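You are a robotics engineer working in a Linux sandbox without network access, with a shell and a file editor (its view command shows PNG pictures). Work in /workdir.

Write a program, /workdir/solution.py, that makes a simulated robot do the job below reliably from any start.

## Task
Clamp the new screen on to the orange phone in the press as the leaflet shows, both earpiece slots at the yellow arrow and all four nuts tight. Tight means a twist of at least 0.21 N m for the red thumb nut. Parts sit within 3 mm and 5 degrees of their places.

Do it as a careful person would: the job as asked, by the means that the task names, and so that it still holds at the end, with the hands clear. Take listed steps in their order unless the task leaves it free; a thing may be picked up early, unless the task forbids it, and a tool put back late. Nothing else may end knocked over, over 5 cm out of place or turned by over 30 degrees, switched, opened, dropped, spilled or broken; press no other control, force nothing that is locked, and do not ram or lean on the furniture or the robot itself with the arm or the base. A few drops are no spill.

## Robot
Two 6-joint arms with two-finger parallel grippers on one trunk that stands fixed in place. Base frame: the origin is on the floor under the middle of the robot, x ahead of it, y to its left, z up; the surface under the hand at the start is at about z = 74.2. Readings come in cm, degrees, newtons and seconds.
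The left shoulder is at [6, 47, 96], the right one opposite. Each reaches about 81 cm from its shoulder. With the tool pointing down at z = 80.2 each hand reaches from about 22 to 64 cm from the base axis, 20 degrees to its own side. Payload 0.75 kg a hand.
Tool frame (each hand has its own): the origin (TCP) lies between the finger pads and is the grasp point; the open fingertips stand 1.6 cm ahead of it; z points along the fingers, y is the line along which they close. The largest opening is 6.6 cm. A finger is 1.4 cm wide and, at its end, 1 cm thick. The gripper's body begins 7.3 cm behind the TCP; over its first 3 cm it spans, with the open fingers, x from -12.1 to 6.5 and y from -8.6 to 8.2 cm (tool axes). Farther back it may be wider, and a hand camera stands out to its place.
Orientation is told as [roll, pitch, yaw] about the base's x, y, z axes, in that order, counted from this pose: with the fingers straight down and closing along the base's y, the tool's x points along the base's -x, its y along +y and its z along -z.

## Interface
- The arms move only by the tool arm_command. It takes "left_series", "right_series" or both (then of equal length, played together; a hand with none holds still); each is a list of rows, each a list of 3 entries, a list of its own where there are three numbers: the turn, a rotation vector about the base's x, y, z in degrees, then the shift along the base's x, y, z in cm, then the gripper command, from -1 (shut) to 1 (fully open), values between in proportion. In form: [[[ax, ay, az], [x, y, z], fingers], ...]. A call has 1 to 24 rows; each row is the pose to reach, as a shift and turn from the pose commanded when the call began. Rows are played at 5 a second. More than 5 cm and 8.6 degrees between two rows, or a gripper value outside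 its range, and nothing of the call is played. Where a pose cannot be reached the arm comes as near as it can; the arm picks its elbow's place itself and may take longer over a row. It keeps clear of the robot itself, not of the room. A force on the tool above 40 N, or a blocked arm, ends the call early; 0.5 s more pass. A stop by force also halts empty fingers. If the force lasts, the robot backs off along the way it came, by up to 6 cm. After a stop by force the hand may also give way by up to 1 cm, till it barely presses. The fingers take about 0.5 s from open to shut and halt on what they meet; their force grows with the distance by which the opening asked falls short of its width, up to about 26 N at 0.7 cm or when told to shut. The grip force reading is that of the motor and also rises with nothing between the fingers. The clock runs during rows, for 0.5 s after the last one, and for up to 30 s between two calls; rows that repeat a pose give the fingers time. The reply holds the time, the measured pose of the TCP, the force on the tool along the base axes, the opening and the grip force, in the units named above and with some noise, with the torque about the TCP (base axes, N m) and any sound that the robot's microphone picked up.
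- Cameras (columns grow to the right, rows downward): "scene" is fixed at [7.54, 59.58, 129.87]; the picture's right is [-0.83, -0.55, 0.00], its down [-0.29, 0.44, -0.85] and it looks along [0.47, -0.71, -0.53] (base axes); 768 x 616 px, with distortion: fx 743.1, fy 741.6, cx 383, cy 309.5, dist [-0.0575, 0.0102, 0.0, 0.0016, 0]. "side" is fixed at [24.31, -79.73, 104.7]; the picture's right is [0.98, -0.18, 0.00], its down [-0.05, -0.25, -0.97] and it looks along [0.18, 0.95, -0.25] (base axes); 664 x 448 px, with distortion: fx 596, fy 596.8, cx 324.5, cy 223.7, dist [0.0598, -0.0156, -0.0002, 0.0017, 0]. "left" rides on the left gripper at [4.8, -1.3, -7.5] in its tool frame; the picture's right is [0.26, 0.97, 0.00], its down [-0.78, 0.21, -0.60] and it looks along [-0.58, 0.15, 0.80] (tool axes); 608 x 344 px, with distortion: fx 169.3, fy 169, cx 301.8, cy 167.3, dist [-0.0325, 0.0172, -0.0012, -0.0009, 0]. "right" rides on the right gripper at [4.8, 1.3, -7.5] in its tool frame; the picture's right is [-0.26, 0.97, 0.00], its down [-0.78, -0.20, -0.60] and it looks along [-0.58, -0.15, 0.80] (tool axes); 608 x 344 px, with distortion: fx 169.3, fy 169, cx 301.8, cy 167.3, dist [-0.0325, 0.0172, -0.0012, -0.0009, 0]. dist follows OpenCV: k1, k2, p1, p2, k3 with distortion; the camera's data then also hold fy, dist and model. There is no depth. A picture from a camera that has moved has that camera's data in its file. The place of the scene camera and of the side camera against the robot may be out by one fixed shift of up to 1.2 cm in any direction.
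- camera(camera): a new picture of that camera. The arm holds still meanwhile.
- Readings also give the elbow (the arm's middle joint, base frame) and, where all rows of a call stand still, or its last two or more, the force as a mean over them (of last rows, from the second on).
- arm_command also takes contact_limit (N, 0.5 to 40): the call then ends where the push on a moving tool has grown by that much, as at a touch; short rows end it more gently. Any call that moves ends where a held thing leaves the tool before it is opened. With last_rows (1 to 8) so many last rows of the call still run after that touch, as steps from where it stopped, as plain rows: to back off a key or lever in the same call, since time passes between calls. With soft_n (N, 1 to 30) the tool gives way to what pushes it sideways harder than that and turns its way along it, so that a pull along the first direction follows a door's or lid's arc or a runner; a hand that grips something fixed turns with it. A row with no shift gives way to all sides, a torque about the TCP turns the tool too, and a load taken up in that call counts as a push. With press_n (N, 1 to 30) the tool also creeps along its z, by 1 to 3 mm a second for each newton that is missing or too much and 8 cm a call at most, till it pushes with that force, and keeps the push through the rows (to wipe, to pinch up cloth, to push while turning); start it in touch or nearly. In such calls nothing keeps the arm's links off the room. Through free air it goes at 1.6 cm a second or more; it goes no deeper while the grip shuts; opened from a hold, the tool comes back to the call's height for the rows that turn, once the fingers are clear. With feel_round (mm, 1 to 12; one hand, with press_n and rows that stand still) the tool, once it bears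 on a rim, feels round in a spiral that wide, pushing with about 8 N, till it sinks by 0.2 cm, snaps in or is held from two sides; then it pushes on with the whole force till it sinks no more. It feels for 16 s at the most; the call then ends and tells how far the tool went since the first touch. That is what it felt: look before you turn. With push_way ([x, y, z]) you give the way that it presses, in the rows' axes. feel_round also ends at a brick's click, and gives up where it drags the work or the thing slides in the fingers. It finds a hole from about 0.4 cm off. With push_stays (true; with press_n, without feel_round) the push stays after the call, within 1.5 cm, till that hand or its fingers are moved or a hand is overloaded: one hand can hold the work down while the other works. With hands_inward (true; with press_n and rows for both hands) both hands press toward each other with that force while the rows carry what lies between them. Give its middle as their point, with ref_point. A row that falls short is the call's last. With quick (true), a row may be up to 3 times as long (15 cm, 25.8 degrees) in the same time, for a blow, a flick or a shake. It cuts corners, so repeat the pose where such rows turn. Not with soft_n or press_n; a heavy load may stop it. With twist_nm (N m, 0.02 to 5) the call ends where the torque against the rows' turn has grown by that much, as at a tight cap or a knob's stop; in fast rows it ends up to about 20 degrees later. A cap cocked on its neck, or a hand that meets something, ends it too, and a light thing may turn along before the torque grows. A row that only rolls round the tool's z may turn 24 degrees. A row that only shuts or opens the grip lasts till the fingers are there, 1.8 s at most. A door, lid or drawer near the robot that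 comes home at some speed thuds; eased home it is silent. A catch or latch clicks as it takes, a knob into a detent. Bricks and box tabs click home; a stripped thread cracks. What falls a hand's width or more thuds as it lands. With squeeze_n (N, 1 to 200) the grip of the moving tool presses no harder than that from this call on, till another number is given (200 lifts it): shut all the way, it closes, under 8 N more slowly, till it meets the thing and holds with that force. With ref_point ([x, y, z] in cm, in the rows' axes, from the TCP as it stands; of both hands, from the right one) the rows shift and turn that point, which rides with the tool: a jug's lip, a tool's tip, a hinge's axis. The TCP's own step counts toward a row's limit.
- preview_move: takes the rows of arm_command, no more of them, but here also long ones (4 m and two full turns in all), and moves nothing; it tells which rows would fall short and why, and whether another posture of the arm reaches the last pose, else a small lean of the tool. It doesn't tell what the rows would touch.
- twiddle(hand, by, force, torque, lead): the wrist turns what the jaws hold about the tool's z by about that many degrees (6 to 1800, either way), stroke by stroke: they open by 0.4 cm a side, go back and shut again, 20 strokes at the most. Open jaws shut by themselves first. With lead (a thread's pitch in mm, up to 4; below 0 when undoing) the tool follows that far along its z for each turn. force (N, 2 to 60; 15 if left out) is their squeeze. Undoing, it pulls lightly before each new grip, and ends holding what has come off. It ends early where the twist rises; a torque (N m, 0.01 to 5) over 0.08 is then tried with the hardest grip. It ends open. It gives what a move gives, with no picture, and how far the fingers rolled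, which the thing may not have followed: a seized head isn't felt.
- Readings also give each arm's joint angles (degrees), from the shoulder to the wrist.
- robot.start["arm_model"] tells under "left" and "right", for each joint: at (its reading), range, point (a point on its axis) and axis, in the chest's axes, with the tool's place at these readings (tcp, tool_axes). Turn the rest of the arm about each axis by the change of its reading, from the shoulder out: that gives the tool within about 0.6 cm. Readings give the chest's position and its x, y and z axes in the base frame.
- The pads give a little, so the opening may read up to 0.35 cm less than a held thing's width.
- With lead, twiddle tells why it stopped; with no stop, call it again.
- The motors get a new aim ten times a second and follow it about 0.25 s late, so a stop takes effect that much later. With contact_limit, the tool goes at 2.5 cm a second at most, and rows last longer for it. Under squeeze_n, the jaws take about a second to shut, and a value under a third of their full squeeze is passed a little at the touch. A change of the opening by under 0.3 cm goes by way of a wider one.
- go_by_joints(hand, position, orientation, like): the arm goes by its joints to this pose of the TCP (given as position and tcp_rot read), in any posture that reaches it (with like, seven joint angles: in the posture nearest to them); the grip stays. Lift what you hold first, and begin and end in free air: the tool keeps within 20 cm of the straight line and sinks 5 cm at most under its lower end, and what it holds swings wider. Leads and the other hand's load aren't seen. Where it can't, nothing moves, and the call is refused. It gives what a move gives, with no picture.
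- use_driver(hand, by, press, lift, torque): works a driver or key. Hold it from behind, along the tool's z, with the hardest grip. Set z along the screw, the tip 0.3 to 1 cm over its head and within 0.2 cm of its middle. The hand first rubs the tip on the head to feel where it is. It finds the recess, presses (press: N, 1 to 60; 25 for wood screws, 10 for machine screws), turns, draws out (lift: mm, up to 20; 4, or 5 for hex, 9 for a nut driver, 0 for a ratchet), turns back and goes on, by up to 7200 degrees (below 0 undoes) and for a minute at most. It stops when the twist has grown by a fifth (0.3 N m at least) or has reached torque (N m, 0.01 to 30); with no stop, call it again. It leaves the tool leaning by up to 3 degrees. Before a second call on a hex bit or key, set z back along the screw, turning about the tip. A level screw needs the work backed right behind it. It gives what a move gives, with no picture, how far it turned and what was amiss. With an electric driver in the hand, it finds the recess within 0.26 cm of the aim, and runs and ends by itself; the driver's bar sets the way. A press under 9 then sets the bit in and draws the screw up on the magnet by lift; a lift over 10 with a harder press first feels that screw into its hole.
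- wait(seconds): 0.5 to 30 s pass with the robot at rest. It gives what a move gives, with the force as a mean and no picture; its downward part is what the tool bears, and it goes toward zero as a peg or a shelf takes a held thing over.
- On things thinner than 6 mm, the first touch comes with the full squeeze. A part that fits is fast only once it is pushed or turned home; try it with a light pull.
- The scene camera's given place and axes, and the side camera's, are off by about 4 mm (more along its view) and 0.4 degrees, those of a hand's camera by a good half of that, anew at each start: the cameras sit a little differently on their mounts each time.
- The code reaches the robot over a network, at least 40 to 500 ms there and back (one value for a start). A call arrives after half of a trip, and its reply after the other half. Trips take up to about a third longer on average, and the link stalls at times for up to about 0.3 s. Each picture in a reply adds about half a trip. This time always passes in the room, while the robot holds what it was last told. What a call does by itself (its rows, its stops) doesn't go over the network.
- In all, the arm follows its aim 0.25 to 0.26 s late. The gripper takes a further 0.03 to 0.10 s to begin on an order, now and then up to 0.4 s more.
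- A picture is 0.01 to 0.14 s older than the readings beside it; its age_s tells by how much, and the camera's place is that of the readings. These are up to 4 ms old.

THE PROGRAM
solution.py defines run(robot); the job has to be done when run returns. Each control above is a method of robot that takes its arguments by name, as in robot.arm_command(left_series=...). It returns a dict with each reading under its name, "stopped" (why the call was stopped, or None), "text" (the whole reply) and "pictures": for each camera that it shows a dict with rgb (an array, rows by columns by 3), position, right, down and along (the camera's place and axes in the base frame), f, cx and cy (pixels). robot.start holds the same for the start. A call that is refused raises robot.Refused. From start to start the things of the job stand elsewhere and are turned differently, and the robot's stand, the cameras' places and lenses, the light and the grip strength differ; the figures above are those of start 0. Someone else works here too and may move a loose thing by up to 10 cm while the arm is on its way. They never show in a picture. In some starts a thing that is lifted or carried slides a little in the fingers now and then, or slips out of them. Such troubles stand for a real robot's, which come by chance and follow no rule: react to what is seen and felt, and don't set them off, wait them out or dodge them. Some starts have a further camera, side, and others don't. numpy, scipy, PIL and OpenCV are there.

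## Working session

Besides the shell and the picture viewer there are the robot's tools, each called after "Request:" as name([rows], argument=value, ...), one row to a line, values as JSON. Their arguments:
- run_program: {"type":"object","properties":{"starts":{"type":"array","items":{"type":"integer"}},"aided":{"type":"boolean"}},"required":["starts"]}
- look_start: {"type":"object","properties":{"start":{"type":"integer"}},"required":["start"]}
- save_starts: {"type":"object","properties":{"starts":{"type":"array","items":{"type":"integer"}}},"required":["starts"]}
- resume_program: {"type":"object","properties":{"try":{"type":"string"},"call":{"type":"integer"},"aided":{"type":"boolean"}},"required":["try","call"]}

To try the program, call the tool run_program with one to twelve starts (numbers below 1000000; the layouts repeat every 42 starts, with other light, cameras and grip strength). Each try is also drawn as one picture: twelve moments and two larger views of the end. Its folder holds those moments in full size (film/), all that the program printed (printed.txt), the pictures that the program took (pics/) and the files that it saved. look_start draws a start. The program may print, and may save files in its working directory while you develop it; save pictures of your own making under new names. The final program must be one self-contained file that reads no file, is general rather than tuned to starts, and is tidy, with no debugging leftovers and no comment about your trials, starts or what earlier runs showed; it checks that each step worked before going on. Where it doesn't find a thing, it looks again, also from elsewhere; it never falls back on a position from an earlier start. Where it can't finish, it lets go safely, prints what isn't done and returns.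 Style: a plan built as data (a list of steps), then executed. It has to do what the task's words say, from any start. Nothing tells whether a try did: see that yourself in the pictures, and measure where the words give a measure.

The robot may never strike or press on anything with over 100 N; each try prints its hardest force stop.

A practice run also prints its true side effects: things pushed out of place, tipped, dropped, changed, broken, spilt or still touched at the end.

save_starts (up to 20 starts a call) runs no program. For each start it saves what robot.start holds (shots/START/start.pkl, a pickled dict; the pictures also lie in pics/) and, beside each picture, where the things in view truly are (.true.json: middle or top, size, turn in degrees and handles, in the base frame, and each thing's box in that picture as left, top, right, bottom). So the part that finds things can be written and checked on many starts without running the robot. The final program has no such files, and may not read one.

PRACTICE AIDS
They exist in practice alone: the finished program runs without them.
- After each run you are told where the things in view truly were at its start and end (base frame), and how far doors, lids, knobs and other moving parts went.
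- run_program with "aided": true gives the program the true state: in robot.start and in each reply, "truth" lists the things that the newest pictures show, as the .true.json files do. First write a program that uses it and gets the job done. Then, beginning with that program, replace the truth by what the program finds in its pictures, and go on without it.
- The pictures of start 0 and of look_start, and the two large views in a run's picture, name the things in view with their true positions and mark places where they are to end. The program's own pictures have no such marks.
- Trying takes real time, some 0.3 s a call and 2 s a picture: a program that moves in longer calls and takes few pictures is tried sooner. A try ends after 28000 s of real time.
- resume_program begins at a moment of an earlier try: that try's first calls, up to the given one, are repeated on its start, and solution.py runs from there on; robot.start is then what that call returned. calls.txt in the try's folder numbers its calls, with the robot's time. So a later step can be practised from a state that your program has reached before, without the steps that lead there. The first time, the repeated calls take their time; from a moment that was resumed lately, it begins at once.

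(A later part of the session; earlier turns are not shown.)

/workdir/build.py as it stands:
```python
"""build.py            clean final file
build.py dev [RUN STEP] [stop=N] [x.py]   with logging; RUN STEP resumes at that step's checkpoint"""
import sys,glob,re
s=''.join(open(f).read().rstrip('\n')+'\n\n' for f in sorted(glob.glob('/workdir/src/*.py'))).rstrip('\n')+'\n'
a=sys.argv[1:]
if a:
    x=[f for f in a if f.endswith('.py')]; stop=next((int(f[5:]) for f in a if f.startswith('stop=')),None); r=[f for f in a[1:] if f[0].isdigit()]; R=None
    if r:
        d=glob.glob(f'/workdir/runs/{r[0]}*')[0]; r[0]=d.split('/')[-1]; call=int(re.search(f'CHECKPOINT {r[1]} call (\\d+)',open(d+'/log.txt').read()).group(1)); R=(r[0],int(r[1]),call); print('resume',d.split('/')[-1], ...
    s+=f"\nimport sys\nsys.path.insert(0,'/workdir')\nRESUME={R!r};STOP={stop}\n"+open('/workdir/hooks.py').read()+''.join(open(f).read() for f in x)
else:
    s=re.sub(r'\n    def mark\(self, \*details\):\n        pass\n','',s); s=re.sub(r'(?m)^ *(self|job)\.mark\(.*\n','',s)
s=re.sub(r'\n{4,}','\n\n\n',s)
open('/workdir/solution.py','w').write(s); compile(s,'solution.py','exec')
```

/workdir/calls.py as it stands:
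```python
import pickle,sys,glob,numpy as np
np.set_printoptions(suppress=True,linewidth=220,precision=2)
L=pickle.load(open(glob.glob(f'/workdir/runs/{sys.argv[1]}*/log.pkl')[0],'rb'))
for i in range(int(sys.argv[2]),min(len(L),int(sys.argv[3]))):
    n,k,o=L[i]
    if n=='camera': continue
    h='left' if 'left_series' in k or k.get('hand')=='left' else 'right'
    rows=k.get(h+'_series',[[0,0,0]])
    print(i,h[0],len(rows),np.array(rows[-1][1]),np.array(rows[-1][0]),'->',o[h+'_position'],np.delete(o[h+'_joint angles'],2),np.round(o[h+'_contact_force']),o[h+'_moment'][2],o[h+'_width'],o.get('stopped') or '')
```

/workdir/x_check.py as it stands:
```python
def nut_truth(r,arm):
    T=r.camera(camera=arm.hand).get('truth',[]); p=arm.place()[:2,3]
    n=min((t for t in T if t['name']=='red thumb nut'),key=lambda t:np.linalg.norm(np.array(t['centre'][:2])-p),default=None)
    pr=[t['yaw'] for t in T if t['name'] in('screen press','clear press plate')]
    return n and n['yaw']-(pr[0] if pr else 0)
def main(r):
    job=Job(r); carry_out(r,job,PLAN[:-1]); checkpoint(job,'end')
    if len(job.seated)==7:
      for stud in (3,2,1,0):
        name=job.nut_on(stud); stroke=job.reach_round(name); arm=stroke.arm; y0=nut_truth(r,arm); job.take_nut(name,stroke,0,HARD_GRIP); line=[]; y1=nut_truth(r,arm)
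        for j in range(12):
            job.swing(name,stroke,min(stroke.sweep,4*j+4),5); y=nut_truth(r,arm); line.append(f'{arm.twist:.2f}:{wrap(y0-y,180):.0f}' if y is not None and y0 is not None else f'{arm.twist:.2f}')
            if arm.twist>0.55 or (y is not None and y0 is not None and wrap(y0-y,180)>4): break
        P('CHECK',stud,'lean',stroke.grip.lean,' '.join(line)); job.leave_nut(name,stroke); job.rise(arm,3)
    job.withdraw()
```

Request:
resume_program(try="037_start24", call=346)

```text
start 24: the program ran to its end; ended at 1797 s after 511 calls; force stops 8, the hardest at 49 N; side effects: none; picture: runs/038_start24/film.png
truly, at the start (base frame, cm): screen press middle [44.9, 4.2, 76.5], turned -84.0 degrees; orange phone middle [50.7, 28.7, 74.6], turned -78.0 degrees; new phone screen middle [62.9, 26.0, 75.6], turned 103.0 degrees; clear press plate middle [59.4, 2.2, 76.0], turned -90.0 degrees; red thumb nut middle [48.7, -17.0, 75.0], turned 3.0 degrees; red thumb nut middle [47.6, -23.0, 75.0], turned 94.0 degrees; red thumb nut middle [55.9, -11.4, 75.0], turned 94.0 degrees; red thumb nut middle [55.7, -19.9, 75.0], turned 14.0 degrees; screen rest middle [62.9, 26.0, 74.8], turned -77.0 degrees; new port board middle [44.0, 47.0, 75.6], turned 0.0 degrees
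truly, at the end (base frame, cm): screen press middle [47.5, 4.3, 76.5], turned -91.0 degrees; orange phone middle [47.5, 4.3, 76.4], turned -91.0 degrees; new phone screen middle [47.5, 4.3, 76.8], turned -90.0 degrees; clear press plate middle [47.1, 3.4, 79.6], turned -81.0 degrees; red thumb nut middle [59.7, 14.0, 75.0], turned 78.0 degrees; red thumb nut middle [51.8, -0.8, 79.1], turned 86.0 degrees; red thumb nut middle [39.5, -8.1, 75.0], turned -150.0 degrees; red thumb nut middle [52.0, 9.2, 79.2], turned -4.0 degrees; yellow cloth middle [38.2, -49.7, 75.8]; new port board middle [44.0, 47.0, 75.6], turned 0.0 degrees; board rest middle [44.0, 47.0, 74.8], turned -90.0 degrees; yellow scrap tray middle [60.5, 47.0, 75.1], turned -90.0 degrees; blue tray middle [60.5, -50.5, 75.5], turned -90.0 degrees; screen rest middle [62.9, 26.0, 74.8], turned -77.0 degrees
the press is not to be seen in its place
shove
the press is not where it was
shove
the right arm was stopped: stopped in row 4 (right hand): th
the right arm was stopped: stopped in row 4 (right hand): th
the right arm was stopped: stopped in row 5 (right hand): th
the right arm was stopped: stopped in row 4 (right hand): th
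the press is not to be seen in its place
the nut 3 is not where it was
the right arm was stopped: stopped in row 4 (right hand): th
the right arm was stopped: stopped in row 3 (right hand): th
the right arm was stopped: stopped in row 4 (right hand): th
Not done: screw a nut on to stud 4
```

```bash
cd /workdir; W=150 ./lg 038_start24 'XXXX' | grep -v 'v[0-9]* .* nut . ok\|plate ok' | head -100
```

```text
CHECKPOINT 6 call 346 STEP screw a nut on to stud 3 t=688
#0 t=688 route nut 1 [ 55.88 -19.74 74.2 ] yaw -1 cost 3.84 relay right lean 5 skew [0. 0. 0.] w 2.65
   v1 right press FAIL 0.34 32/371 0.00
   v1 REGAIN False 0.64 38/421 [0. 0. 0.]
#10 t=710 down nut 1 miss [-0.1 -0.02 -0.14 -0.15 -0.03 -0.16] w 4.36 Fz 4.10 tips [0.26 0.26] z 0.00 tilt 0.0
#13 t=714 lifted nut 1 miss [-0.05 -0.15 -0.29 0.44 -0.34 -0.29] w 2.67 Fz -6.70 tips [0.1 0.1] z 1.77 tilt 1.5
   v5 right press FAIL 0.24 32/379 0.00
   v5 REGAIN False 0.44 77/450 [0. 0. 0.]
   v6 right nut 4 FAIL 0.00 0/57 0.00
   v6 right press FAIL 0.32 31/382 0.00
   v6 REGAIN False 0.40 103/451 [0. 0. 0.]
#23 t=739 aside nut 1 miss [0. 0. 0. 0. 0. 0.] w 3.71 Fz -8.30 tips [3.71 3.65] z -0.00 tilt 0.0
#23 t=739 route nut 1 [ 39.96 -10.12 74.2 ] yaw 150 cost 1.68  left lean 25 skew [0. 0. 0.] w 2.65
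   v7 left press ok 0.66 23/384 1.38 lead 20.61
#34 t=766 down nut 1 miss [ 0.01 -0.05 -0.21 -0.12 -0.23 -0.23] w 4.38 Fz -7.30 tips [0.19 0.19] z 0.02 tilt 0.0
#37 t=770 lifted nut 1 miss [ 0.07 -0.  -0.11 -0.17 0.49 -0.2 ] w 2.61 Fz -7.10 tips [0.3 0.28] z 1.49 tilt 0.9
   v11 left plate FAIL 0.32 25/78 0.00
   v11 left nut 4 FAIL 0.00 0/50 0.00
   v11 left press FAIL 0.30 61/394 0.00
   v11 REGAIN False 0.62 127/383 [0. 0. 0.]
#43 t=791 TROUBLE screw a nut on to stud 3 : the press is not to be seen in its place
#51 t=806 aside nut 1 miss [0. 0. 0. 0. 0. 0.] w 3.62 Fz -6.90 tips [3.84 3.82] z -0.00 tilt 0.0
   v14 REGAIN False 0.52 75/383 [0. 0. 0.]
   v15 REGAIN False 0.50 93/392 [0. 0. 0.]
   v16 REGAIN True 0.69 309/448 [4.65 0.12 0.55]
#59 t=825 route nut 1 [44.01 16.1 74.2 ] yaw 60 cost 0.56  left lean 10 skew [0. 0. 0.] w 2.65
   v17 left nut 2 FAIL 0.03 2/50 0.00
   v17 left press ok 0.96 87/383 0.16 lead 21.23
   v18 left nut 2 FAIL 0.00 0/53 0.00
   v18 left press ok 0.92 81/383 0.05 lead 21.23
   v19 left nut 2 FAIL 0.00 0/58 0.00
   v19 left press ok 0.90 61/367 0.07 lead 21.23
#69 t=847 down nut 1 miss [ 0.23 0.26 -0.16 -0.01 0.08 0.36] w 4.40 Fz 2.10 tips [0.24 0.25] z -0.03 tilt 0.0
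   v20 left press ok 1.00 49/383 0.06 lead 21.23
#72 t=852 lifted nut 1 miss [ 0.18 0.38 -0.19 0.08 0.33 0.41] w 2.59 Fz -7.60 tips [0.2 0.21] z 1.84 tilt 0.7
   v21 left nut 2 FAIL 0.02 1/50 0.00
   v21 left press ok 0.81 99/391 0.24 lead 21.23
   v22 left nut 2 FAIL 0.00 0/50 0.00
   v22 left press ok 0.89 106/389 0.05 lead 21.23
  align [-0.01 0.23 -0.08] looks 1 moves 6
#84 t=878 hover nut 1 miss [-0.01 0.23 0.42 0.28 0.19 0.07] w 2.59 Fz 3.40 tips [0.41 0.42] in press [ -5.29  4.44  5.   -0.39  0.04 -104.93]
   v23 left nut 2 FAIL 0.09 6/54 0.00
   v23 left press ok 0.85 100/385 0.02 lead 21.23
#86 t=879 seated nut 1 miss [-0.15 0.03 -0.32 -0.29 -0.45 -0.16] w 2.63 Fz 3.00 tips [0.43 0.45] in press [ -5.08  4.32  4.26  0.6   0.18 -105.16]
   v24 left nut 2 FAIL 0.05 3/50 0.00
   v24 left press ok 0.87 124/391 0.06 lead 21.23
#89 t=883 left nut 1 miss [0. 0. 0. 0. 0. 0.] w 3.67 Fz -5.90 tips [3.6 3.7] in press [ -5.06  4.29  4.15  0.36  -0.88 -105.73]
#89 t=883 stroke left lean -10 sweep 145.00
   v25 left press ok 0.94 65/392 0.12 lead 21.23
   v26 left press ok 0.97 69/383 0.05 lead 21.23
#101 t=911   twist nut 1 145 z 4.48 Mz 0.11 w 2.54 F [-21. 13.  1.] P [48.29 4.18] -87.1 
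   v27 left press ok 0.97 67/383 0.02 lead 21.23
#110 t=930   twist nut 1 145 z 4.44 Mz 0.05 w 2.53 F [0. 0. 1.] P [48.28 4.18] -87.1 
#112 t=933 SHOVE
#112 t=933 TROUBLE screw a nut on to stud 3 : shove
#114 t=936 stroke left lean -15 sweep 135.00
   v28 left nut 4 FAIL 0.00 0/50 0.00
   v28 left press FAIL 0.07 5/393 0.00
   v28 REGAIN False 0.60 120/427 [0. 0. 0.]
   v28 left nut 1 FAIL 0.04 2/50 0.00
#118 t=945 TROUBLE screw a nut on to stud 3 : the press is not where it was
   v29 REGAIN True 0.69 117/443 [ -1.62  2.  -14.41]
#122 t=951 stroke left lean -10 sweep 145.00
   v30 left press ok 0.94 61/389 0.12 lead 21.23
   v31 left press ok 0.97 65/383 0.03 lead 21.23
#133 t=971   twist nut 1 145 z 4.40 Mz 0.07 w 2.56 F [-22. 15.  2.] P [48.39 4.3 ] -86.5 
   v32 left press ok 0.96 66/385 0.04 lead 21.23
  align [ 0.09 -0.1  0.03] looks 1 moves 3
#143 t=990   twist nut 1 145 z 4.36 Mz 0.06 w 2.55 F [-14.  9.  2.] P [48.37 4.33] -86.3 
   v33 left press ok 0.97 69/383 0.03 lead 21.23
#152 t=1009   twist nut 1 145 z 4.30 Mz 0.12 w 2.56 F [-23. 15.  1.] P [48.34 4.32] -86.3 
   v34 left press ok 0.96 66/383 0.03 lead 21.23
#161 t=1028   twist nut 1 145 z 4.26 Mz 0.01 w 2.57 F [-9. 4. 3.] P [48.33 4.35] -86.1 
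   v35 left press ok 0.97 67/384 0.02 lead 21.23
  align [-0.03 -0.18 -0.25] looks 1 moves 3
#170 t=1047   twist nut 1 145 z 4.21 Mz 0.08 w 2.53 F [-21. 14.  2.] P [48.32 4.36] -85.9 
   v36 left press ok 0.99 68/381 0.02 lead 21.23
#177 t=1063   twist nut 1 145 z 4.16 Mz 0.08 w 2.53 F [-23. 15.  0.] P [48.3  4.37] -85.9 
   v37 left press ok 0.97 63/384 0.01 lead 21.23
#185 t=1080   twist nut 1 145 z 4.11 Mz 0.11 w 2.55 F [-22. 12. -0.] P [48.3  4.38] -85.8 
#187 t=1083 SHOVE
#187 t=1083 TROUBLE screw a nut on to stud 3 : shove
CHECKPOINT 7 call 535 STEP screw a nut on to stud 4 t=1086
#189 t=1086 route nut 3 [ 56.  -11.07 74.21] yaw -3 cost 0.57  right lean 15 skew [0. 0. 0.] w 2.65
   v38 right nut 4 FAIL 0.15 8/50 0.00
   v38 right press FAIL 0.14 13/381 0.00
   v38 REGAIN True 0.73 162/452 [ 1.48 1.88 15.4 ]
   v39 right press ok 0.52 81/373 0.04 lead 22.38
   v40 right press ok 0.54 74/359 0.04 lead 22.96
#200 t=1110 down nut 3 miss [-0.02 0.07 0.03 -0.01 -0.21 -0.83] w 4.41 Fz 4.20 tips [0.43 0.42] z -0.02 tilt 0.0
   v41 right press ok 0.69 104/372 0.03 lead 23.54
#203 t=1114 lifted nut 3 miss [ 0.14 0.14 0.11 1.36 -0.45 -0.86] w 2.67 Fz -7.20 tips [0.5 0.51] z 1.87 tilt 0.9
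   v42 right plate FAIL 0.33 26/78 0.00
   v42 right nut 2 FAIL 0.09 4/50 0.00
   v42 right press ok 0.97 143/394 0.02 lead 23.78
   v43 right plate FAIL 0.14 11/78 0.00
   v43 right press ok 0.97 144/392 0.02 lead 24.02
  align [-0.27 0.36 0.23] looks 1 moves 6
#217 t=1151 hover nut 3 miss [-0.27 0.36 0.73 0.38 -0.16 0.18] w 2.56 Fz 20.00 tips [0.55 0.57] in press [ 4.65 -4.68  5.32 -0.14  0.44 -89.82]
#218 t=1153 jiggle nut 3 miss [-0.17 0.43 0.68 0.69 -0.43 0.48] w 2.56 Fz 26.30 tips [0.55 0.57] z 5.28 tilt 0.9
```

```bash
cd /workdir; python build.py dev x_check.py
```

```text
(no output)
```

Request:
run_program(starts=[24,25,26,30,31,32], aided=true)

```text
start 24: the program ran to its end; ended at 1855 s after 1079 calls; force stops 0; side effects: none; picture: runs/039_start24/film.png
truly, at the start (base frame, cm): screen press middle [44.9, 4.2, 76.5], turned -84.0 degrees; orange phone middle [50.7, 28.7, 74.6], turned -78.0 degrees; new phone screen middle [62.9, 26.0, 75.6], turned 103.0 degrees; clear press plate middle [59.4, 2.2, 76.0], turned -90.0 degrees; red thumb nut middle [48.7, -17.0, 75.0], turned 3.0 degrees; red thumb nut middle [47.6, -23.0, 75.0], turned 94.0 degrees; red thumb nut middle [55.9, -11.4, 75.0], turned 94.0 degrees; red thumb nut middle [55.7, -19.9, 75.0], turned 14.0 degrees; screen rest middle [62.9, 26.0, 74.8], turned -77.0 degrees; new port board middle [44.0, 47.0, 75.6], turned 0.0 degrees
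truly, at the end (base frame, cm): screen press middle [43.0, 4.9, 76.5], turned -81.0 degrees; orange phone middle [43.0, 4.9, 76.4], turned -81.0 degrees; new phone screen middle [43.0, 4.9, 76.8], turned -81.0 degrees; clear press plate middle [43.0, 4.9, 78.8], turned -81.0 degrees; red thumb nut middle [46.5, 10.6, 78.9], turned 25.0 degrees; red thumb nut middle [48.2, 0.7, 78.9], turned -169.0 degrees; red thumb nut middle [39.5, -0.7, 78.9], turned 26.0 degrees; red thumb nut middle [37.8, 9.2, 78.9], turned 115.0 degrees; yellow cloth middle [38.2, -49.7, 75.8]; new port board middle [44.0, 47.0, 75.6], turned 0.0 degrees; board rest middle [44.0, 47.0, 74.8], turned -90.0 degrees; yellow scrap tray middle [60.5, 47.0, 75.1], turned -90.0 degrees; blue tray middle [60.5, -50.5, 75.5], turned -90.0 degrees; screen rest middle [62.9, 26.0, 74.8], turned -77.0 degrees
the nut 3 is not where it was
the fingers are not on the nut 4
Done.

start 25: the program ran to its end; ended at 1673 s after 924 calls; force stops 0; side effects: none; picture: runs/039_start25/film.png
truly, at the start (base frame, cm): screen press middle [46.1, 9.8, 76.5], turned -76.0 degrees; orange phone middle [48.4, 38.1, 74.6], turned -142.0 degrees; new phone screen middle [59.8, 25.8, 75.6], turned 88.0 degrees; clear press plate middle [62.3, 7.0, 76.0], turned -90.0 degrees; red thumb nut middle [48.8, -9.3, 75.0], turned 49.0 degrees; red thumb nut middle [43.4, -19.3, 75.0], turned 146.0 degrees; red thumb nut middle [56.8, -8.9, 75.0], turned -22.0 degrees; red thumb nut middle [62.4, -13.1, 75.0], turned -32.0 degrees; screen rest middle [59.8, 25.8, 74.8], turned -92.0 degrees; new port board middle [44.0, 52.0, 75.6], turned 0.0 degrees; board rest middle [44.0, 52.0, 74.8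], turned -90.0 degrees; yellow cloth middle [38.2, -44.7, 75.8]
truly, at the end (base frame, cm): screen press middle [44.8, 10.4, 76.5], turned -80.0 degrees; orange phone middle [44.7, 10.5, 76.4], turned -80.0 degrees; new phone screen middle [44.7, 10.5, 76.8], turned -80.0 degrees; clear press plate middle [44.7, 10.5, 78.8], turned -80.0 degrees; red thumb nut middle [39.6, 14.6, 78.9], turned -40.0 degrees; red thumb nut middle [50.0, 6.2, 78.9], turned 72.0 degrees; red thumb nut middle [48.3, 16.1, 78.9], turned 79.0 degrees; red thumb nut middle [41.3, 4.7, 78.9], turned -26.0 degrees; yellow cloth middle [38.2, -44.7, 75.8]; new port board middle [44.0, 52.0, 75.6], turned 0.0 degrees; board rest middle [44.0, 52.0, 74.8], turned -90.0 degrees; blue tray middle [60.5, -45.5, 75.5], turned -90.0 degrees; yellow scrap tray middle [60.5, 52.0, 75.1], turned -90.0 degrees; screen rest middle [59.8, 25.8, 74.8], turned -92.0 degrees
the nut 4 is not where it was
Done.

start 26: the program ran to its end; ended at 1921 s after 934 calls; force stops 1, the hardest at 40 N; side effects: none; picture: runs/039_start26/film.png
truly, at the start (base frame, cm): screen press middle [44.3, 4.9, 76.5], turned -92.0 degrees; orange phone middle [45.0, 23.2, 74.6], turned -59.0 degrees; new phone screen middle [57.1, 16.0, 75.6], turned 107.0 degrees; clear press plate middle [60.5, -12.6, 76.0], turned 92.0 degrees; red thumb nut middle [41.1, -14.8, 75.0], turned -35.0 degrees; red thumb nut middle [39.5, -22.0, 75.0], turned -123.0 degrees; red thumb nut middle [48.7, -14.3, 75.0], turned 61.0 degrees; red thumb nut middle [45.0, -20.7, 75.0], turned -42.0 degrees; screen rest middle [57.1, 16.0, 74.8], turned -73.0 degrees; yellow cloth middle [38.2, -49.7, 75.8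]
truly, at the end (base frame, cm): screen press middle [43.4, 5.6, 76.5], turned -94.0 degrees; orange phone middle [43.4, 5.6, 76.4], turned -94.0 degrees; new phone screen middle [43.4, 5.7, 76.8], turned -94.0 degrees; clear press plate middle [43.3, 5.6, 78.8], turned 86.0 degrees; red thumb nut middle [48.1, 10.3, 78.9], turned 2.0 degrees; red thumb nut middle [39.3, 10.9, 78.9], turned 86.0 degrees; red thumb nut middle [38.6, 0.9, 78.9], turned -14.0 degrees; red thumb nut middle [47.4, 0.3, 78.9], turned 166.0 degrees; yellow cloth middle [38.2, -49.7, 75.8]; new port board middle [44.0, 47.0, 75.6], turned 0.0 degrees; board rest middle [44.0, 47.0, 74.8], turned -90.0 degrees; yellow scrap tray middle [60.5, 47.0, 75.1], turned -90.0 degrees; blue tray middle [60.5, -50.5, 75.5], turned -90.0 degrees; screen rest middle [57.1, 16.0, 74.8], turned -73.0 degrees; burnt port board middle [63.0, 60.0, 74.4], turned -10.0 degrees
the phone is not where it was
the left arm was stopped: stopped in row 4 (left hand): the 
Done.

start 30: the program ran to its end; ended at 1188 s after 772 calls; force stops 0; side effects: none; picture: runs/039_start30/film.png
truly, at the start (base frame, cm): screen press middle [40.0, 13.0, 76.5], turned 82.0 degrees; orange phone middle [40.6, 27.4, 74.6], turned -176.0 degrees; new phone screen middle [53.3, 25.9, 75.6], turned 106.0 degrees; clear press plate middle [56.8, 10.5, 76.0], turned -90.0 degrees; red thumb nut middle [52.5, -3.1, 75.0], turned -132.0 degrees; red thumb nut middle [37.8, -12.5, 75.0], turned -58.0 degrees; red thumb nut middle [39.9, -7.0, 75.0], turned 177.0 degrees; red thumb nut middle [44.2, -14.3, 75.0], turned -7.0 degrees; screen rest middle [53.3, 25.9, 74.8], turned -74.0 degrees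; new port board middle [39.0, 52.0, 75.6], turned 0.0 degrees; board rest middle [39.0, 52.0, 74.8], turned -90.0 degrees; yellow cloth middle [33.2, -44.7, 75.8]
truly, at the end (base frame, cm): screen press middle [39.7, 13.2, 76.5], turned 82.0 degrees; orange phone middle [39.7, 13.1, 76.4], turned 82.0 degrees; new phone screen middle [39.7, 13.1, 76.8], turned 82.0 degrees; clear press plate middle [39.7, 13.1, 78.8], turned -98.0 degrees; red thumb nut middle [44.8, 17.5, 78.9], turned 120.0 degrees; red thumb nut middle [43.3, 7.6, 78.9], turned -6.0 degrees; red thumb nut middle [36.0, 18.7, 78.9], turned -16.0 degrees; red thumb nut middle [34.6, 8.8, 78.9], turned 14.0 degrees; yellow cloth middle [33.2, -44.7, 75.8]; new port board middle [39.0, 52.0, 75.6], turned 0.0 degrees; board rest middle [39.0, 52.0, 74.8], turned -90.0 degrees; blue tray middle [55.5, -45.5, 75.5], turned -90.0 degrees; screen rest middle [53.3, 25.9, 74.8], turned -74.0 degrees; yellow scrap tray middle [55.5, 52.0, 75.1], turned -90.0 degrees
Done.

start 31: the program ran to its end; ended at 1393 s after 911 calls; force stops 0; side effects: none; picture: runs/039_start31/film.png
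truly, at the start (base frame, cm): screen press middle [41.4, 4.9, 76.5], turned -93.0 degrees; orange phone middle [41.1, 24.2, 74.6], turned -111.0 degrees; new phone screen middle [53.7, 28.6, 75.6], turned 120.0 degrees; clear press plate middle [56.4, -6.3, 76.0], turned -78.0 degrees; red thumb nut middle [38.2, -10.1, 75.0], turned -72.0 degrees; red thumb nut middle [34.0, -18.8, 75.0], turned -103.0 degrees; red thumb nut middle [45.0, -12.4, 75.0], turned -99.0 degrees; red thumb nut middle [55.5, -19.6, 75.0], turned -80.0 degrees; screen rest middle [53.7, 28.6, 74.8], turned -60.0 degrees; new port board middle [39.0, 47.0, 75.6], turned 0.0 degrees; board rest middle [39.0, 47.0, 74.8], turned -90.0 degrees; yellow scrap tray middle [55.5, 47.0, 75.1], turned -90.0 degrees
truly, at the end (base frame, cm): screen press middle [40.0, 6.0, 76.5], turned -96.0 degrees; orange phone middle [40.0, 5.9, 76.4], turned -96.0 degrees; new phone screen middle [40.0, 5.9, 76.8], turned -96.0 degrees; clear press plate middle [40.1, 5.9, 78.8], turned -96.0 degrees; red thumb nut middle [36.2, 11.4, 78.9], turned -10.0 degrees; red thumb nut middle [43.9, 0.5, 78.9], turned 45.0 degrees; red thumb nut middle [44.9, 10.5, 78.9], turned -1.0 degrees; red thumb nut middle [35.1, 1.4, 78.9], turned -153.0 degrees; yellow cloth middle [33.2, -49.7, 75.8]; new port board middle [39.0, 47.0, 75.6], turned 0.0 degrees; board rest middle [39.0, 47.0, 74.8], turned -90.0 degrees; yellow scrap tray middle [55.5, 47.0, 75.1], turned -90.0 degrees; screen rest middle [53.7, 28.6, 74.8], turned -60.0 degrees; blue tray middle [55.5, -50.5, 75.5], turned -90.0 degrees; burnt port board middle [58.0, 60.0, 74.4], turned -10.0 degrees
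the plate is not where it was
Done.

start 32: the program ran to its end; ended at 1228 s after 854 calls; force stops 0; side effects: none; picture: runs/039_start32/film.png
truly, at the start (base frame, cm): screen press middle [40.4, 16.6, 76.5], turned -90.0 degrees; orange phone middle [40.9, 41.7, 74.6], turned -5.0 degrees; new phone screen middle [58.6, 28.8, 75.6], turned 101.0 degrees; clear press plate middle [57.2, 12.4, 76.0], turned -83.0 degrees; red thumb nut middle [45.1, -8.1, 75.0], turned 16.0 degrees; red thumb nut middle [51.3, -14.0, 75.0], turned -5.0 degrees; red thumb nut middle [41.5, 0.6, 75.0], turned -1.0 degrees; red thumb nut middle [39.0, -6.8, 75.0], turned 23.0 degrees; screen rest middle [58.6, 28.8, 74.8], turned -79.0 degrees; new port board middle [39.0, 52.0, 75.6], turned 0.0 degrees; board rest middle [39.0, 52.0, 74.8], turned -90.0 degrees; press leaflet middle [74.9, 9.0, 87.3], turned -90.0 degrees
truly, at the end (base frame, cm): screen press middle [39.8, 16.9, 76.5], turned -92.0 degrees; orange phone middle [39.8, 16.8, 76.4], turned -92.0 degrees; new phone screen middle [39.8, 16.8, 76.8], turned -92.0 degrees; clear press plate middle [39.8, 16.9, 78.8], turned 88.0 degrees; red thumb nut middle [44.4, 21.7, 78.9], turned -95.0 degrees; red thumb nut middle [35.2, 12.0, 78.9], turned -66.0 degrees; red thumb nut middle [44.0, 11.7, 78.9], turned 29.0 degrees; red thumb nut middle [35.6, 22.0, 78.9], turned -143.0 degrees; yellow cloth middle [33.2, -44.7, 75.8]; new port board middle [39.0, 52.0, 75.6], turned 0.0 degrees; board rest middle [39.0, 52.0, 74.8], turned -90.0 degrees; blue tray middle [55.5, -45.5, 75.5], turned -90.0 degrees; yellow scrap tray middle [55.5, 52.0, 75.1], turned -90.0 degrees; screen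 rest middle [58.6, 28.8, 74.8], turned -79.0 degrees; burnt port board middle [58.0, 65.0, 74.4], turned -10.0 degrees
Done.
```

```bash
cd /workdir; for s in 24 25 26 30 31 32; do echo == $s; W=170 ./sm 039_start$s NOTHING; done; grep -B14 -A8 'fingers are not on' runs/039_start24/log.txt | cut -c1-190
```

```text
== 24
#0 0s #16 38s #44 86s #97 183s #122 225s #313 555s #399 749s #496 943s #578 1110s #636 1204s  fails 10
#317 t=567 TROUBLE screw a nut on to stud 2 : the nut 3 is not where it was
#896 t=1617 TROUBLE tighten the nuts crosswise : the fingers are not on the nut 4
CHECK 3 lean 0 0.42:0 0.37:0 0.33:1 0.28:1 0.21:1 0.10:1 0.01:1 0.27:1 0.48:1 0.58:4
CHECK 2 lean 0 0.46:0 0.37:0 0.39:0 0.30:0 0.21:0 0.03:0 0.09:0 0.23:0 0.54:0 0.69:1
CHECK 1 lean 0 0.29:0 0.28:0 0.15:0 0.06:0 0.22:0 0.33:0 0.43:3 0.59:5
CHECK 0 lean -15 0.10:0 0.19:0 0.36:0 0.49:0 0.50:1 0.63:1
== 25
#0 0s #16 38s #47 95s #75 147s #98 191s #242 509s #323 678s #420 877s #497 1038s #550 1121s  fails 12
#103 t=206 TROUBLE screw a nut on to stud 1 : the nut 4 is not where it was
CHECK 3 lean 0 0.36:0 0.25:1 0.26:1 0.17:1 0.13:1 0.02:1 0.35:1 0.59:2
CHECK 2 lean 0 0.41:0 0.24:0 0.19:0 -0.06:0 0.15:0 0.41:0 0.56:0
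CHECK 1 lean 0 0.52:1 0.61:3
CHECK 0 lean -10 0.32:0 0.25:0 0.26:0 0.13:0 0.02:0 0.01:0 0.18:0 0.41:0 0.44:0 0.51:1 0.55:1 0.52:1
== 26
#0 0s #16 42s #50 110s #90 194s #116 249s #264 578s #334 742s #421 929s #492 1102s #558 1233s  fails 5
#19 t=51 TROUBLE lay the phone in the press : the phone is not where it was
#701 t=1512 TROUBLE tighten the nuts crosswise : the left arm was stopped: stopped in row 4 (left hand): the force on the tool passed its limit at 40 N (the readings are 
CHECK 3 lean 0 0.00:0 0.14:0 0.24:0 0.56:2
CHECK 2 lean 0 0.10:-1 -0.06:-1 0.34:-1 0.59:0
CHECK 1 lean 0 0.03:0 0.03:0 0.29:0 0.61:0
CHECK 0 lean -15 0.52:1 0.49:2 0.46:2 0.36:3 0.39:3 0.40:4 0.40:4 0.37:4 0.34:5
== 30
#0 0s #16 34s #45 89s #68 120s #120 208s #196 352s #267 484s #341 628s #419 762s #467 830s  fails 4
CHECK 3 lean 0 0.37:0 0.29:0 0.22:0 0.15:0 0.09:0 0.02:0 0.26:0 0.53:1 0.57:2
CHECK 2 lean 0 0.22:0 0.36:0 0.12:0 0.13:0 0.12:0 -0.04:0 0.06:0 0.33:0 0.60:0
CHECK 1 lean 0 0.15:0 0.04:0 0.10:0 0.30:0 0.59:0
CHECK 0 lean 0 0.16:0 0.20:0 0.16:0 -0.08:0 0.23:0 0.45:0 0.49:2 0.64:5
== 31
#0 0s #16 35s #41 70s #66 107s #101 170s #227 382s #294 504s #384 658s #454 792s #523 892s  fails 8
#70 t=120 TROUBLE lay the plate on the screen : the plate is not where it was
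CHECK 3 lean 0 0.21:0 0.06:0 0.09:0 0.31:0 0.50:3 0.52:6
CHECK 2 lean 0 0.20:0 0.14:0 -0.02:0 0.23:0 0.46:0 0.55:0 0.60:1
CHECK 1 lean 0 0.12:0 0.16:0 -0.03:0 0.35:0 0.49:0 0.50:3 0.56:6
CHECK 0 lean -10 0.49:0 0.38:0 0.50:1 0.39:1 0.18:4 0.35:6
== 32
#0 0s #16 34s #44 74s #71 117s #102 172s #167 298s #236 421s #319 561s #386 677s #461 778s  fails 3
CHECK 3 lean 0 0.30:0 0.29:0 0.09:0 0.14:0 0.19:0 0.34:0 0.50:2 0.57:4
CHECK 2 lean 0 0.40:0 0.39:0 0.37:0 0.18:0 0.23:0 0.18:0 0.01:0 0.24:0 0.49:0 0.51:0 0.43:0 0.46:0
CHECK 1 lean 0 0.14:0 0.12:0 0.10:0 0.07:0 0.17:0 0.38:1 0.51:3 0.53:3 0.34:3 0.46:4 0.27:4 0.24:4
CHECK 0 lean 0 0.34:1 0.31:1 0.29:1 0.06:1 0.17:1 0.12:1 0.28:1 0.45:1 0.52:4 0.41:4 0.40:5
   v143 left plate ok 0.96 75/78 0.03
   v143 left nut 3 ok 0.81 44/55 0.01
   v143 left press ok 0.98 126/390 0.01 lead 17.78
   v143 left nut 2 ok 0.94 47/50 0.02
#870 t=1577   tight nut 2 50 z 3.68 s0.2 w 2.53 G 33.20 P [43.53 4.96] -77.1 8 9 3 3 10 1 38 29 24 12 30 11 36 54
#872 t=1580 stroke left lean 0 sweep 335.00
   v144 left nut 2 ok 0.94 47/50 0.22
   v144 left nut 1 ok 0.87 36/53 0.18
   v144 left press ok 0.67 108/389 0.14 lead 18.39
   v144 left nut 4 ok 0.76 39/50 0.02
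   v145 left nut 2 ok 0.80 40/50 0.01
   v145 left nut 1 ok 0.69 35/55 0.01
   v145 left press ok 0.74 104/383 0.04 lead 19.00
   v145 left nut 4 ok 0.78 40/50 0.03
#896 t=1617 TROUBLE tighten the nuts crosswise : the fingers are not on the nut 4
#898 t=1620 stroke left lean 0 sweep 335.00
   v146 left plate ok 0.69 50/78 0.54
   v146 left nut 4 FAIL 0.04 2/52 0.00
   v146 left press ok 0.68 106/392 0.10 lead 19.22
   v146 left nut 3 FAIL 0.50 25/50 0.00
   v146 left nut 3 ok 0.91 46/50 0.18
   v147 left nut 4 ok 0.64 27/56 0.18
   v147 left press ok 0.69 50/390 0.07 lead 19.22
```

```bash
cd /workdir; python calls.py 039_start24 876 898 | sed 's/  */ /g' | cut -c1-170; grep '  tight\|stroke\|TROUBLE' runs/039_start24/log.txt | tail -42 | sed 's/  */ /g; s/ G [0-9.]*//' | cut -c1-140
```

```text
876 l 3 [ 0.03 -0.49 -0.04] [-2.6 -0.91 0.23] -> [40.02, -1.62, 82.58] [ 54.3 61.1 34.2 2.1 83.8 167.7] [ 11. -14. -3.] 0.0 4.22 
878 l 2 [ 0.44 0.6 -0.06] [-0.23 -0.5 -0.28] -> [40.28, -1.07, 82.4] [ 53.8 59.2 38.3 2.1 81.1 166.7] [ 1. -3. -5.] 0.03 4.22 
879 l 2 [-0.47 0.02 -1.4 ] [1.52 0.97 0.15] -> [40.03, -1.18, 82.49] [ 54.1 59.3 37.8 2. 81.8 166.9] [-15. 19. 1.] 0.02 4.22 
880 l 5 [ 0.03 -0.08 -2.45] [-0.16 -0.08 0.39] -> [40.25, -1.43, 80.56] [ 54.1 60.9 38.4 1.9 79. 167.2] [ 2. -3. 4.] 0.0 4.22 
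882 l 2 [-0.13 0.1 0.05] [0.2 0.22 0.01] -> [40.05, -1.16, 79.9] [ 54.1 61. 39.5 1.8 78.5 167.3] [ 7. -9. 1.] 0.02 4.22 
883 l 4 [0.26 0. 0.54] [-0.53 -0.4 0.02] -> [40.06, -1.16, 79.89] [ 54.1 61.4 38.8 1.9 79.1 167.3] [ 13. -20. 2.] -0.01 2.68 
884 l 2 [ 0. -0. 0.] [ 0.01 -0.28 -4.99] -> [40.08, -1.14, 79.89] [ 54.1 61.3 38.9 1.9 79. 162.7] [-2. 2. -2.] 0.04 2.68 
885 l 2 [ 0. -0. 0.] [ 0.01 -0.28 -4.99] -> [40.13, -1.12, 79.9] [ 54. 61.3 39. 2. 78.9 157.8] [ 14. -19. 0.] 0.02 2.68 
886 l 2 [ 0. -0. 0.] [ 0.01 -0.28 -4.99] -> [40.14, -1.1, 79.91] [ 54. 61.1 39.2 2. 78.7 152.6] [-3. 4. 0.] 0.07 2.68 
887 l 2 [ 0. -0. 0.] [ 0.01 -0.28 -4.99] -> [40.15, -1.09, 79.91] [ 54. 61.2 39.1 2. 78.9 147.8] [-14. 20. -1.] 0.08 2.68 
888 l 2 [ 0. -0. 0.] [ 0.01 -0.28 -4.99] -> [40.17, -1.09, 79.91] [ 54. 61.3 38.8 1.9 79. 143. ] [-15. 20. -1.] 0.09 2.68 
889 l 2 [ 0. -0. 0.] [ 0.01 -0.28 -4.99] -> [40.15, -1.11, 79.91] [ 54. 61.4 38.7 1.9 79.1 138. ] [-13. 19. 0.] 0.08 2.68 
890 l 2 [ 0. -0. 0.] [ 0.01 -0.28 -4.99] -> [40.17, -1.11, 79.91] [ 54. 61.5 38.5 1.9 79.2 133. ] [-14. 18. -0.] 0.08 2.68 
891 l 2 [ 0. -0. 0.] [ 0.01 -0.28 -4.99] -> [40.19, -1.12, 79.91] [ 54. 61.5 38.4 1.9 79.2 128.1] [ 2. -4. 0.] 0.09 2.68 
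892 l 4 [ 0. -0. 0.] [ 0.08 -1.59 -27.95] -> [40.35, -1.11, 79.9] [ 53.8 61.4 38.8 1.9 78.6 101.3] [-0. -1. 0.] 0.34 2.68 
893 l 2 [ 0. -0. 0.] [ 0.03 -0.52 -9.15] -> [40.43, -0.98, 79.9] [53.8 61.3 38.8 1.8 78.9 90.4] [-8. 10. -1.] 0.08 2.6 
894 l 2 [-0. -0. 0.] [ 0.03 -0.52 -9.15] -> [40.62, -0.97, 79.9] [53.6 61.3 38.8 1.8 78.6 82.5] [ 8. -9. -0.] 0.19 2.5 
895 l 4 [-0. -0. 0.] [ 0.06 -1.23 -21.63] -> [40.44, -0.88, 79.93] [53.7 61.3 38.7 1.8 79.2 62.1] [-5. 7. 0.] 0.42 2.5 
896 l 2 [-0. -0. 0.] [ 0.01 -0.28 -4.99] -> [40.5, -0.97, 80.02] [53.7 61.3 38.6 1.8 79.1 54.5] [-8. 13. -0.] 0.01 2.22 
897 l 1 [0. 0. 0.] [0. 0. 0.] -> [40.25, -1.07, 80.03] [53.9 61.4 38.5 1.8 79.3 54.5] [ 2. -3. -1.] 0.02 3.45 
#151 t=282 stroke left lean -20 sweep 75.00
#317 t=567 TROUBLE screw a nut on to stud 2 : the nut 3 is not where it was
#354 t=655 stroke left lean 0 sweep 335.00
#454 t=861 stroke left lean 0 sweep 335.00
#528 t=1007 stroke right lean 0 sweep 335.00
#578 t=1110 stroke right lean 0 sweep 335.00
#609 t=1158 tight nut 4 335 z 3.92 s0.0 w 2.67 P [43.96 4.66] -80.2 7 7 9 1 5 7 5 7 9 7 9 10 10 1
#627 t=1187 tight nut 4 225 z 3.80 s0.2 w 2.52 P [43.98 4.66] -80.2 9 10 10 1 9 13 14 10 11 6 15 40 35 50
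#636 t=1204 stroke left lean 0 sweep 335.00
#665 t=1255 tight nut 3 335 z 4.05 s0.4 w 2.67 P [43.77 4.65] -80.1 4 0 5 3 4 9 7 -1 10 11 16 8 8 7
#683 t=1284 tight nut 3 335 z 3.93 s0.0 w 2.49 P [43.57 4.75] -78.3 8 7 7 6 3 7 5 9 4 6 5 2 1 0
#695 t=1304 tight nut 3 168 z 3.79 s0.2 w 2.53 P [43.49 4.78] -77.9 9 4 6 5 2 1 0 3 -1 5 6 27 29 57
#697 t=1306 stroke left lean 0 sweep 335.00
#729 t=1356 tight nut 1 335 z 4.00 s0.1 w 2.50 P [43.52 4.78] -77.9 8 5 13 12 8 9 4 5 2 -1 0 4 13 2
#747 t=1385 tight nut 1 335 z 3.86 s0.1 w 2.65 P [43.49 4.78] -77.9 2 3 0 7 7 -1 10 4 0 1 3 7 9 15
#758 t=1403 tight nut 1 108 z 3.73 s0.4 w 2.53 P [43.49 4.8 ] -77.9 10 4 0 1 3 7 9 15 1 24 25 30 32 51
#760 t=1406 stroke left lean -15 sweep 80.00
#779 t=1431 tight nut 2 80 z 4.03 s0.2 w 2.50 P [43.48 4.87] -77.8 8 3 4 4 1 1 1 4 9 8
#787 t=1445 tight nut 2 80 z 3.98 s0.2 w 2.51 P [43.49 4.88] -77.6 8 3 4 4 1 1 1 4 9 8 2 3 1
#796 t=1461 tight nut 2 80 z 3.94 s0.2 w 2.52 P [43.49 4.88] -77.6 4 4 1 1 1 4 9 8 2 3 1 1 5 13
#807 t=1478 tight nut 2 80 z 3.90 s0.2 w 2.51 P [43.48 4.85] -77.6 1 1 4 9 8 2 3 1 1 5 13 1 5 0
#817 t=1494 tight nut 2 80 z 3.85 s0.2 w 2.50 P [43.53 4.92] -77.3 9 8 2 3 1 1 5 13 1 5 0 -1 7 13
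#829 t=1512 tight nut 2 80 z 3.81 s0.3 w 2.46 P [43.51 4.91] -77.4 3 1 1 5 13 1 5 0 -1 7 13 2 4 9
#838 t=1527 tight nut 2 80 z 3.77 s0.1 w 2.61 P [43.52 4.91] -77.4 5 13 1 5 0 -1 7 13 2 4 9 4 8 9
#849 t=1544 tight nut 2 80 z 3.74 s0.2 w 2.62 P [43.52 4.9 ] -77.3 5 0 -1 7 13 2 4 9 4 8 9 3 3 10
#859 t=1560 tight nut 2 80 z 3.70 s0.4 w 2.53 P [43.52 4.94] -77.2 2 4 9 4 8 9 3 3 10 1 38 29 24 12
#870 t=1577 tight nut 2 50 z 3.68 s0.2 w 2.53 P [43.53 4.96] -77.1 8 9 3 3 10 1 38 29 24 12 30 11 36 54
#872 t=1580 stroke left lean 0 sweep 335.00
#896 t=1617 TROUBLE tighten the nuts crosswise : the fingers are not on the nut 4
#898 t=1620 stroke left lean 0 sweep 335.00
#909 t=1639 tight nut 3 5 z 3.73 s0.0 w 2.66 P [43.38 5.05] -78.7 54
#911 t=1642 stroke left lean 0 sweep 335.00
#922 t=1658 tight nut 1 20 z 3.72 s0.0 w 2.49 P [43.32 5.11] -79.5 0 10 43 54
#924 t=1661 stroke left lean -20 sweep 105.00
#936 t=1679 tight nut 2 20 z 3.68 s0.2 w 2.52 P [43.18 5.18] -80.3 12 2 41 64
#938 t=1682 stroke right lean 0 sweep 335.00
#955 t=1713 tight nut 4 35 z 3.82 s0.2 w 2.48 P [43.08 5.16] -80.6 19 17 9 3 35 42 55
#957 t=1716 stroke right lean 0 sweep 335.00
#988 t=1748 stroke left lean 0 sweep 335.00
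#1023 t=1791 stroke left lean 0 sweep 335.00
#1052 t=1821 stroke left lean -15 sweep 95.00
```

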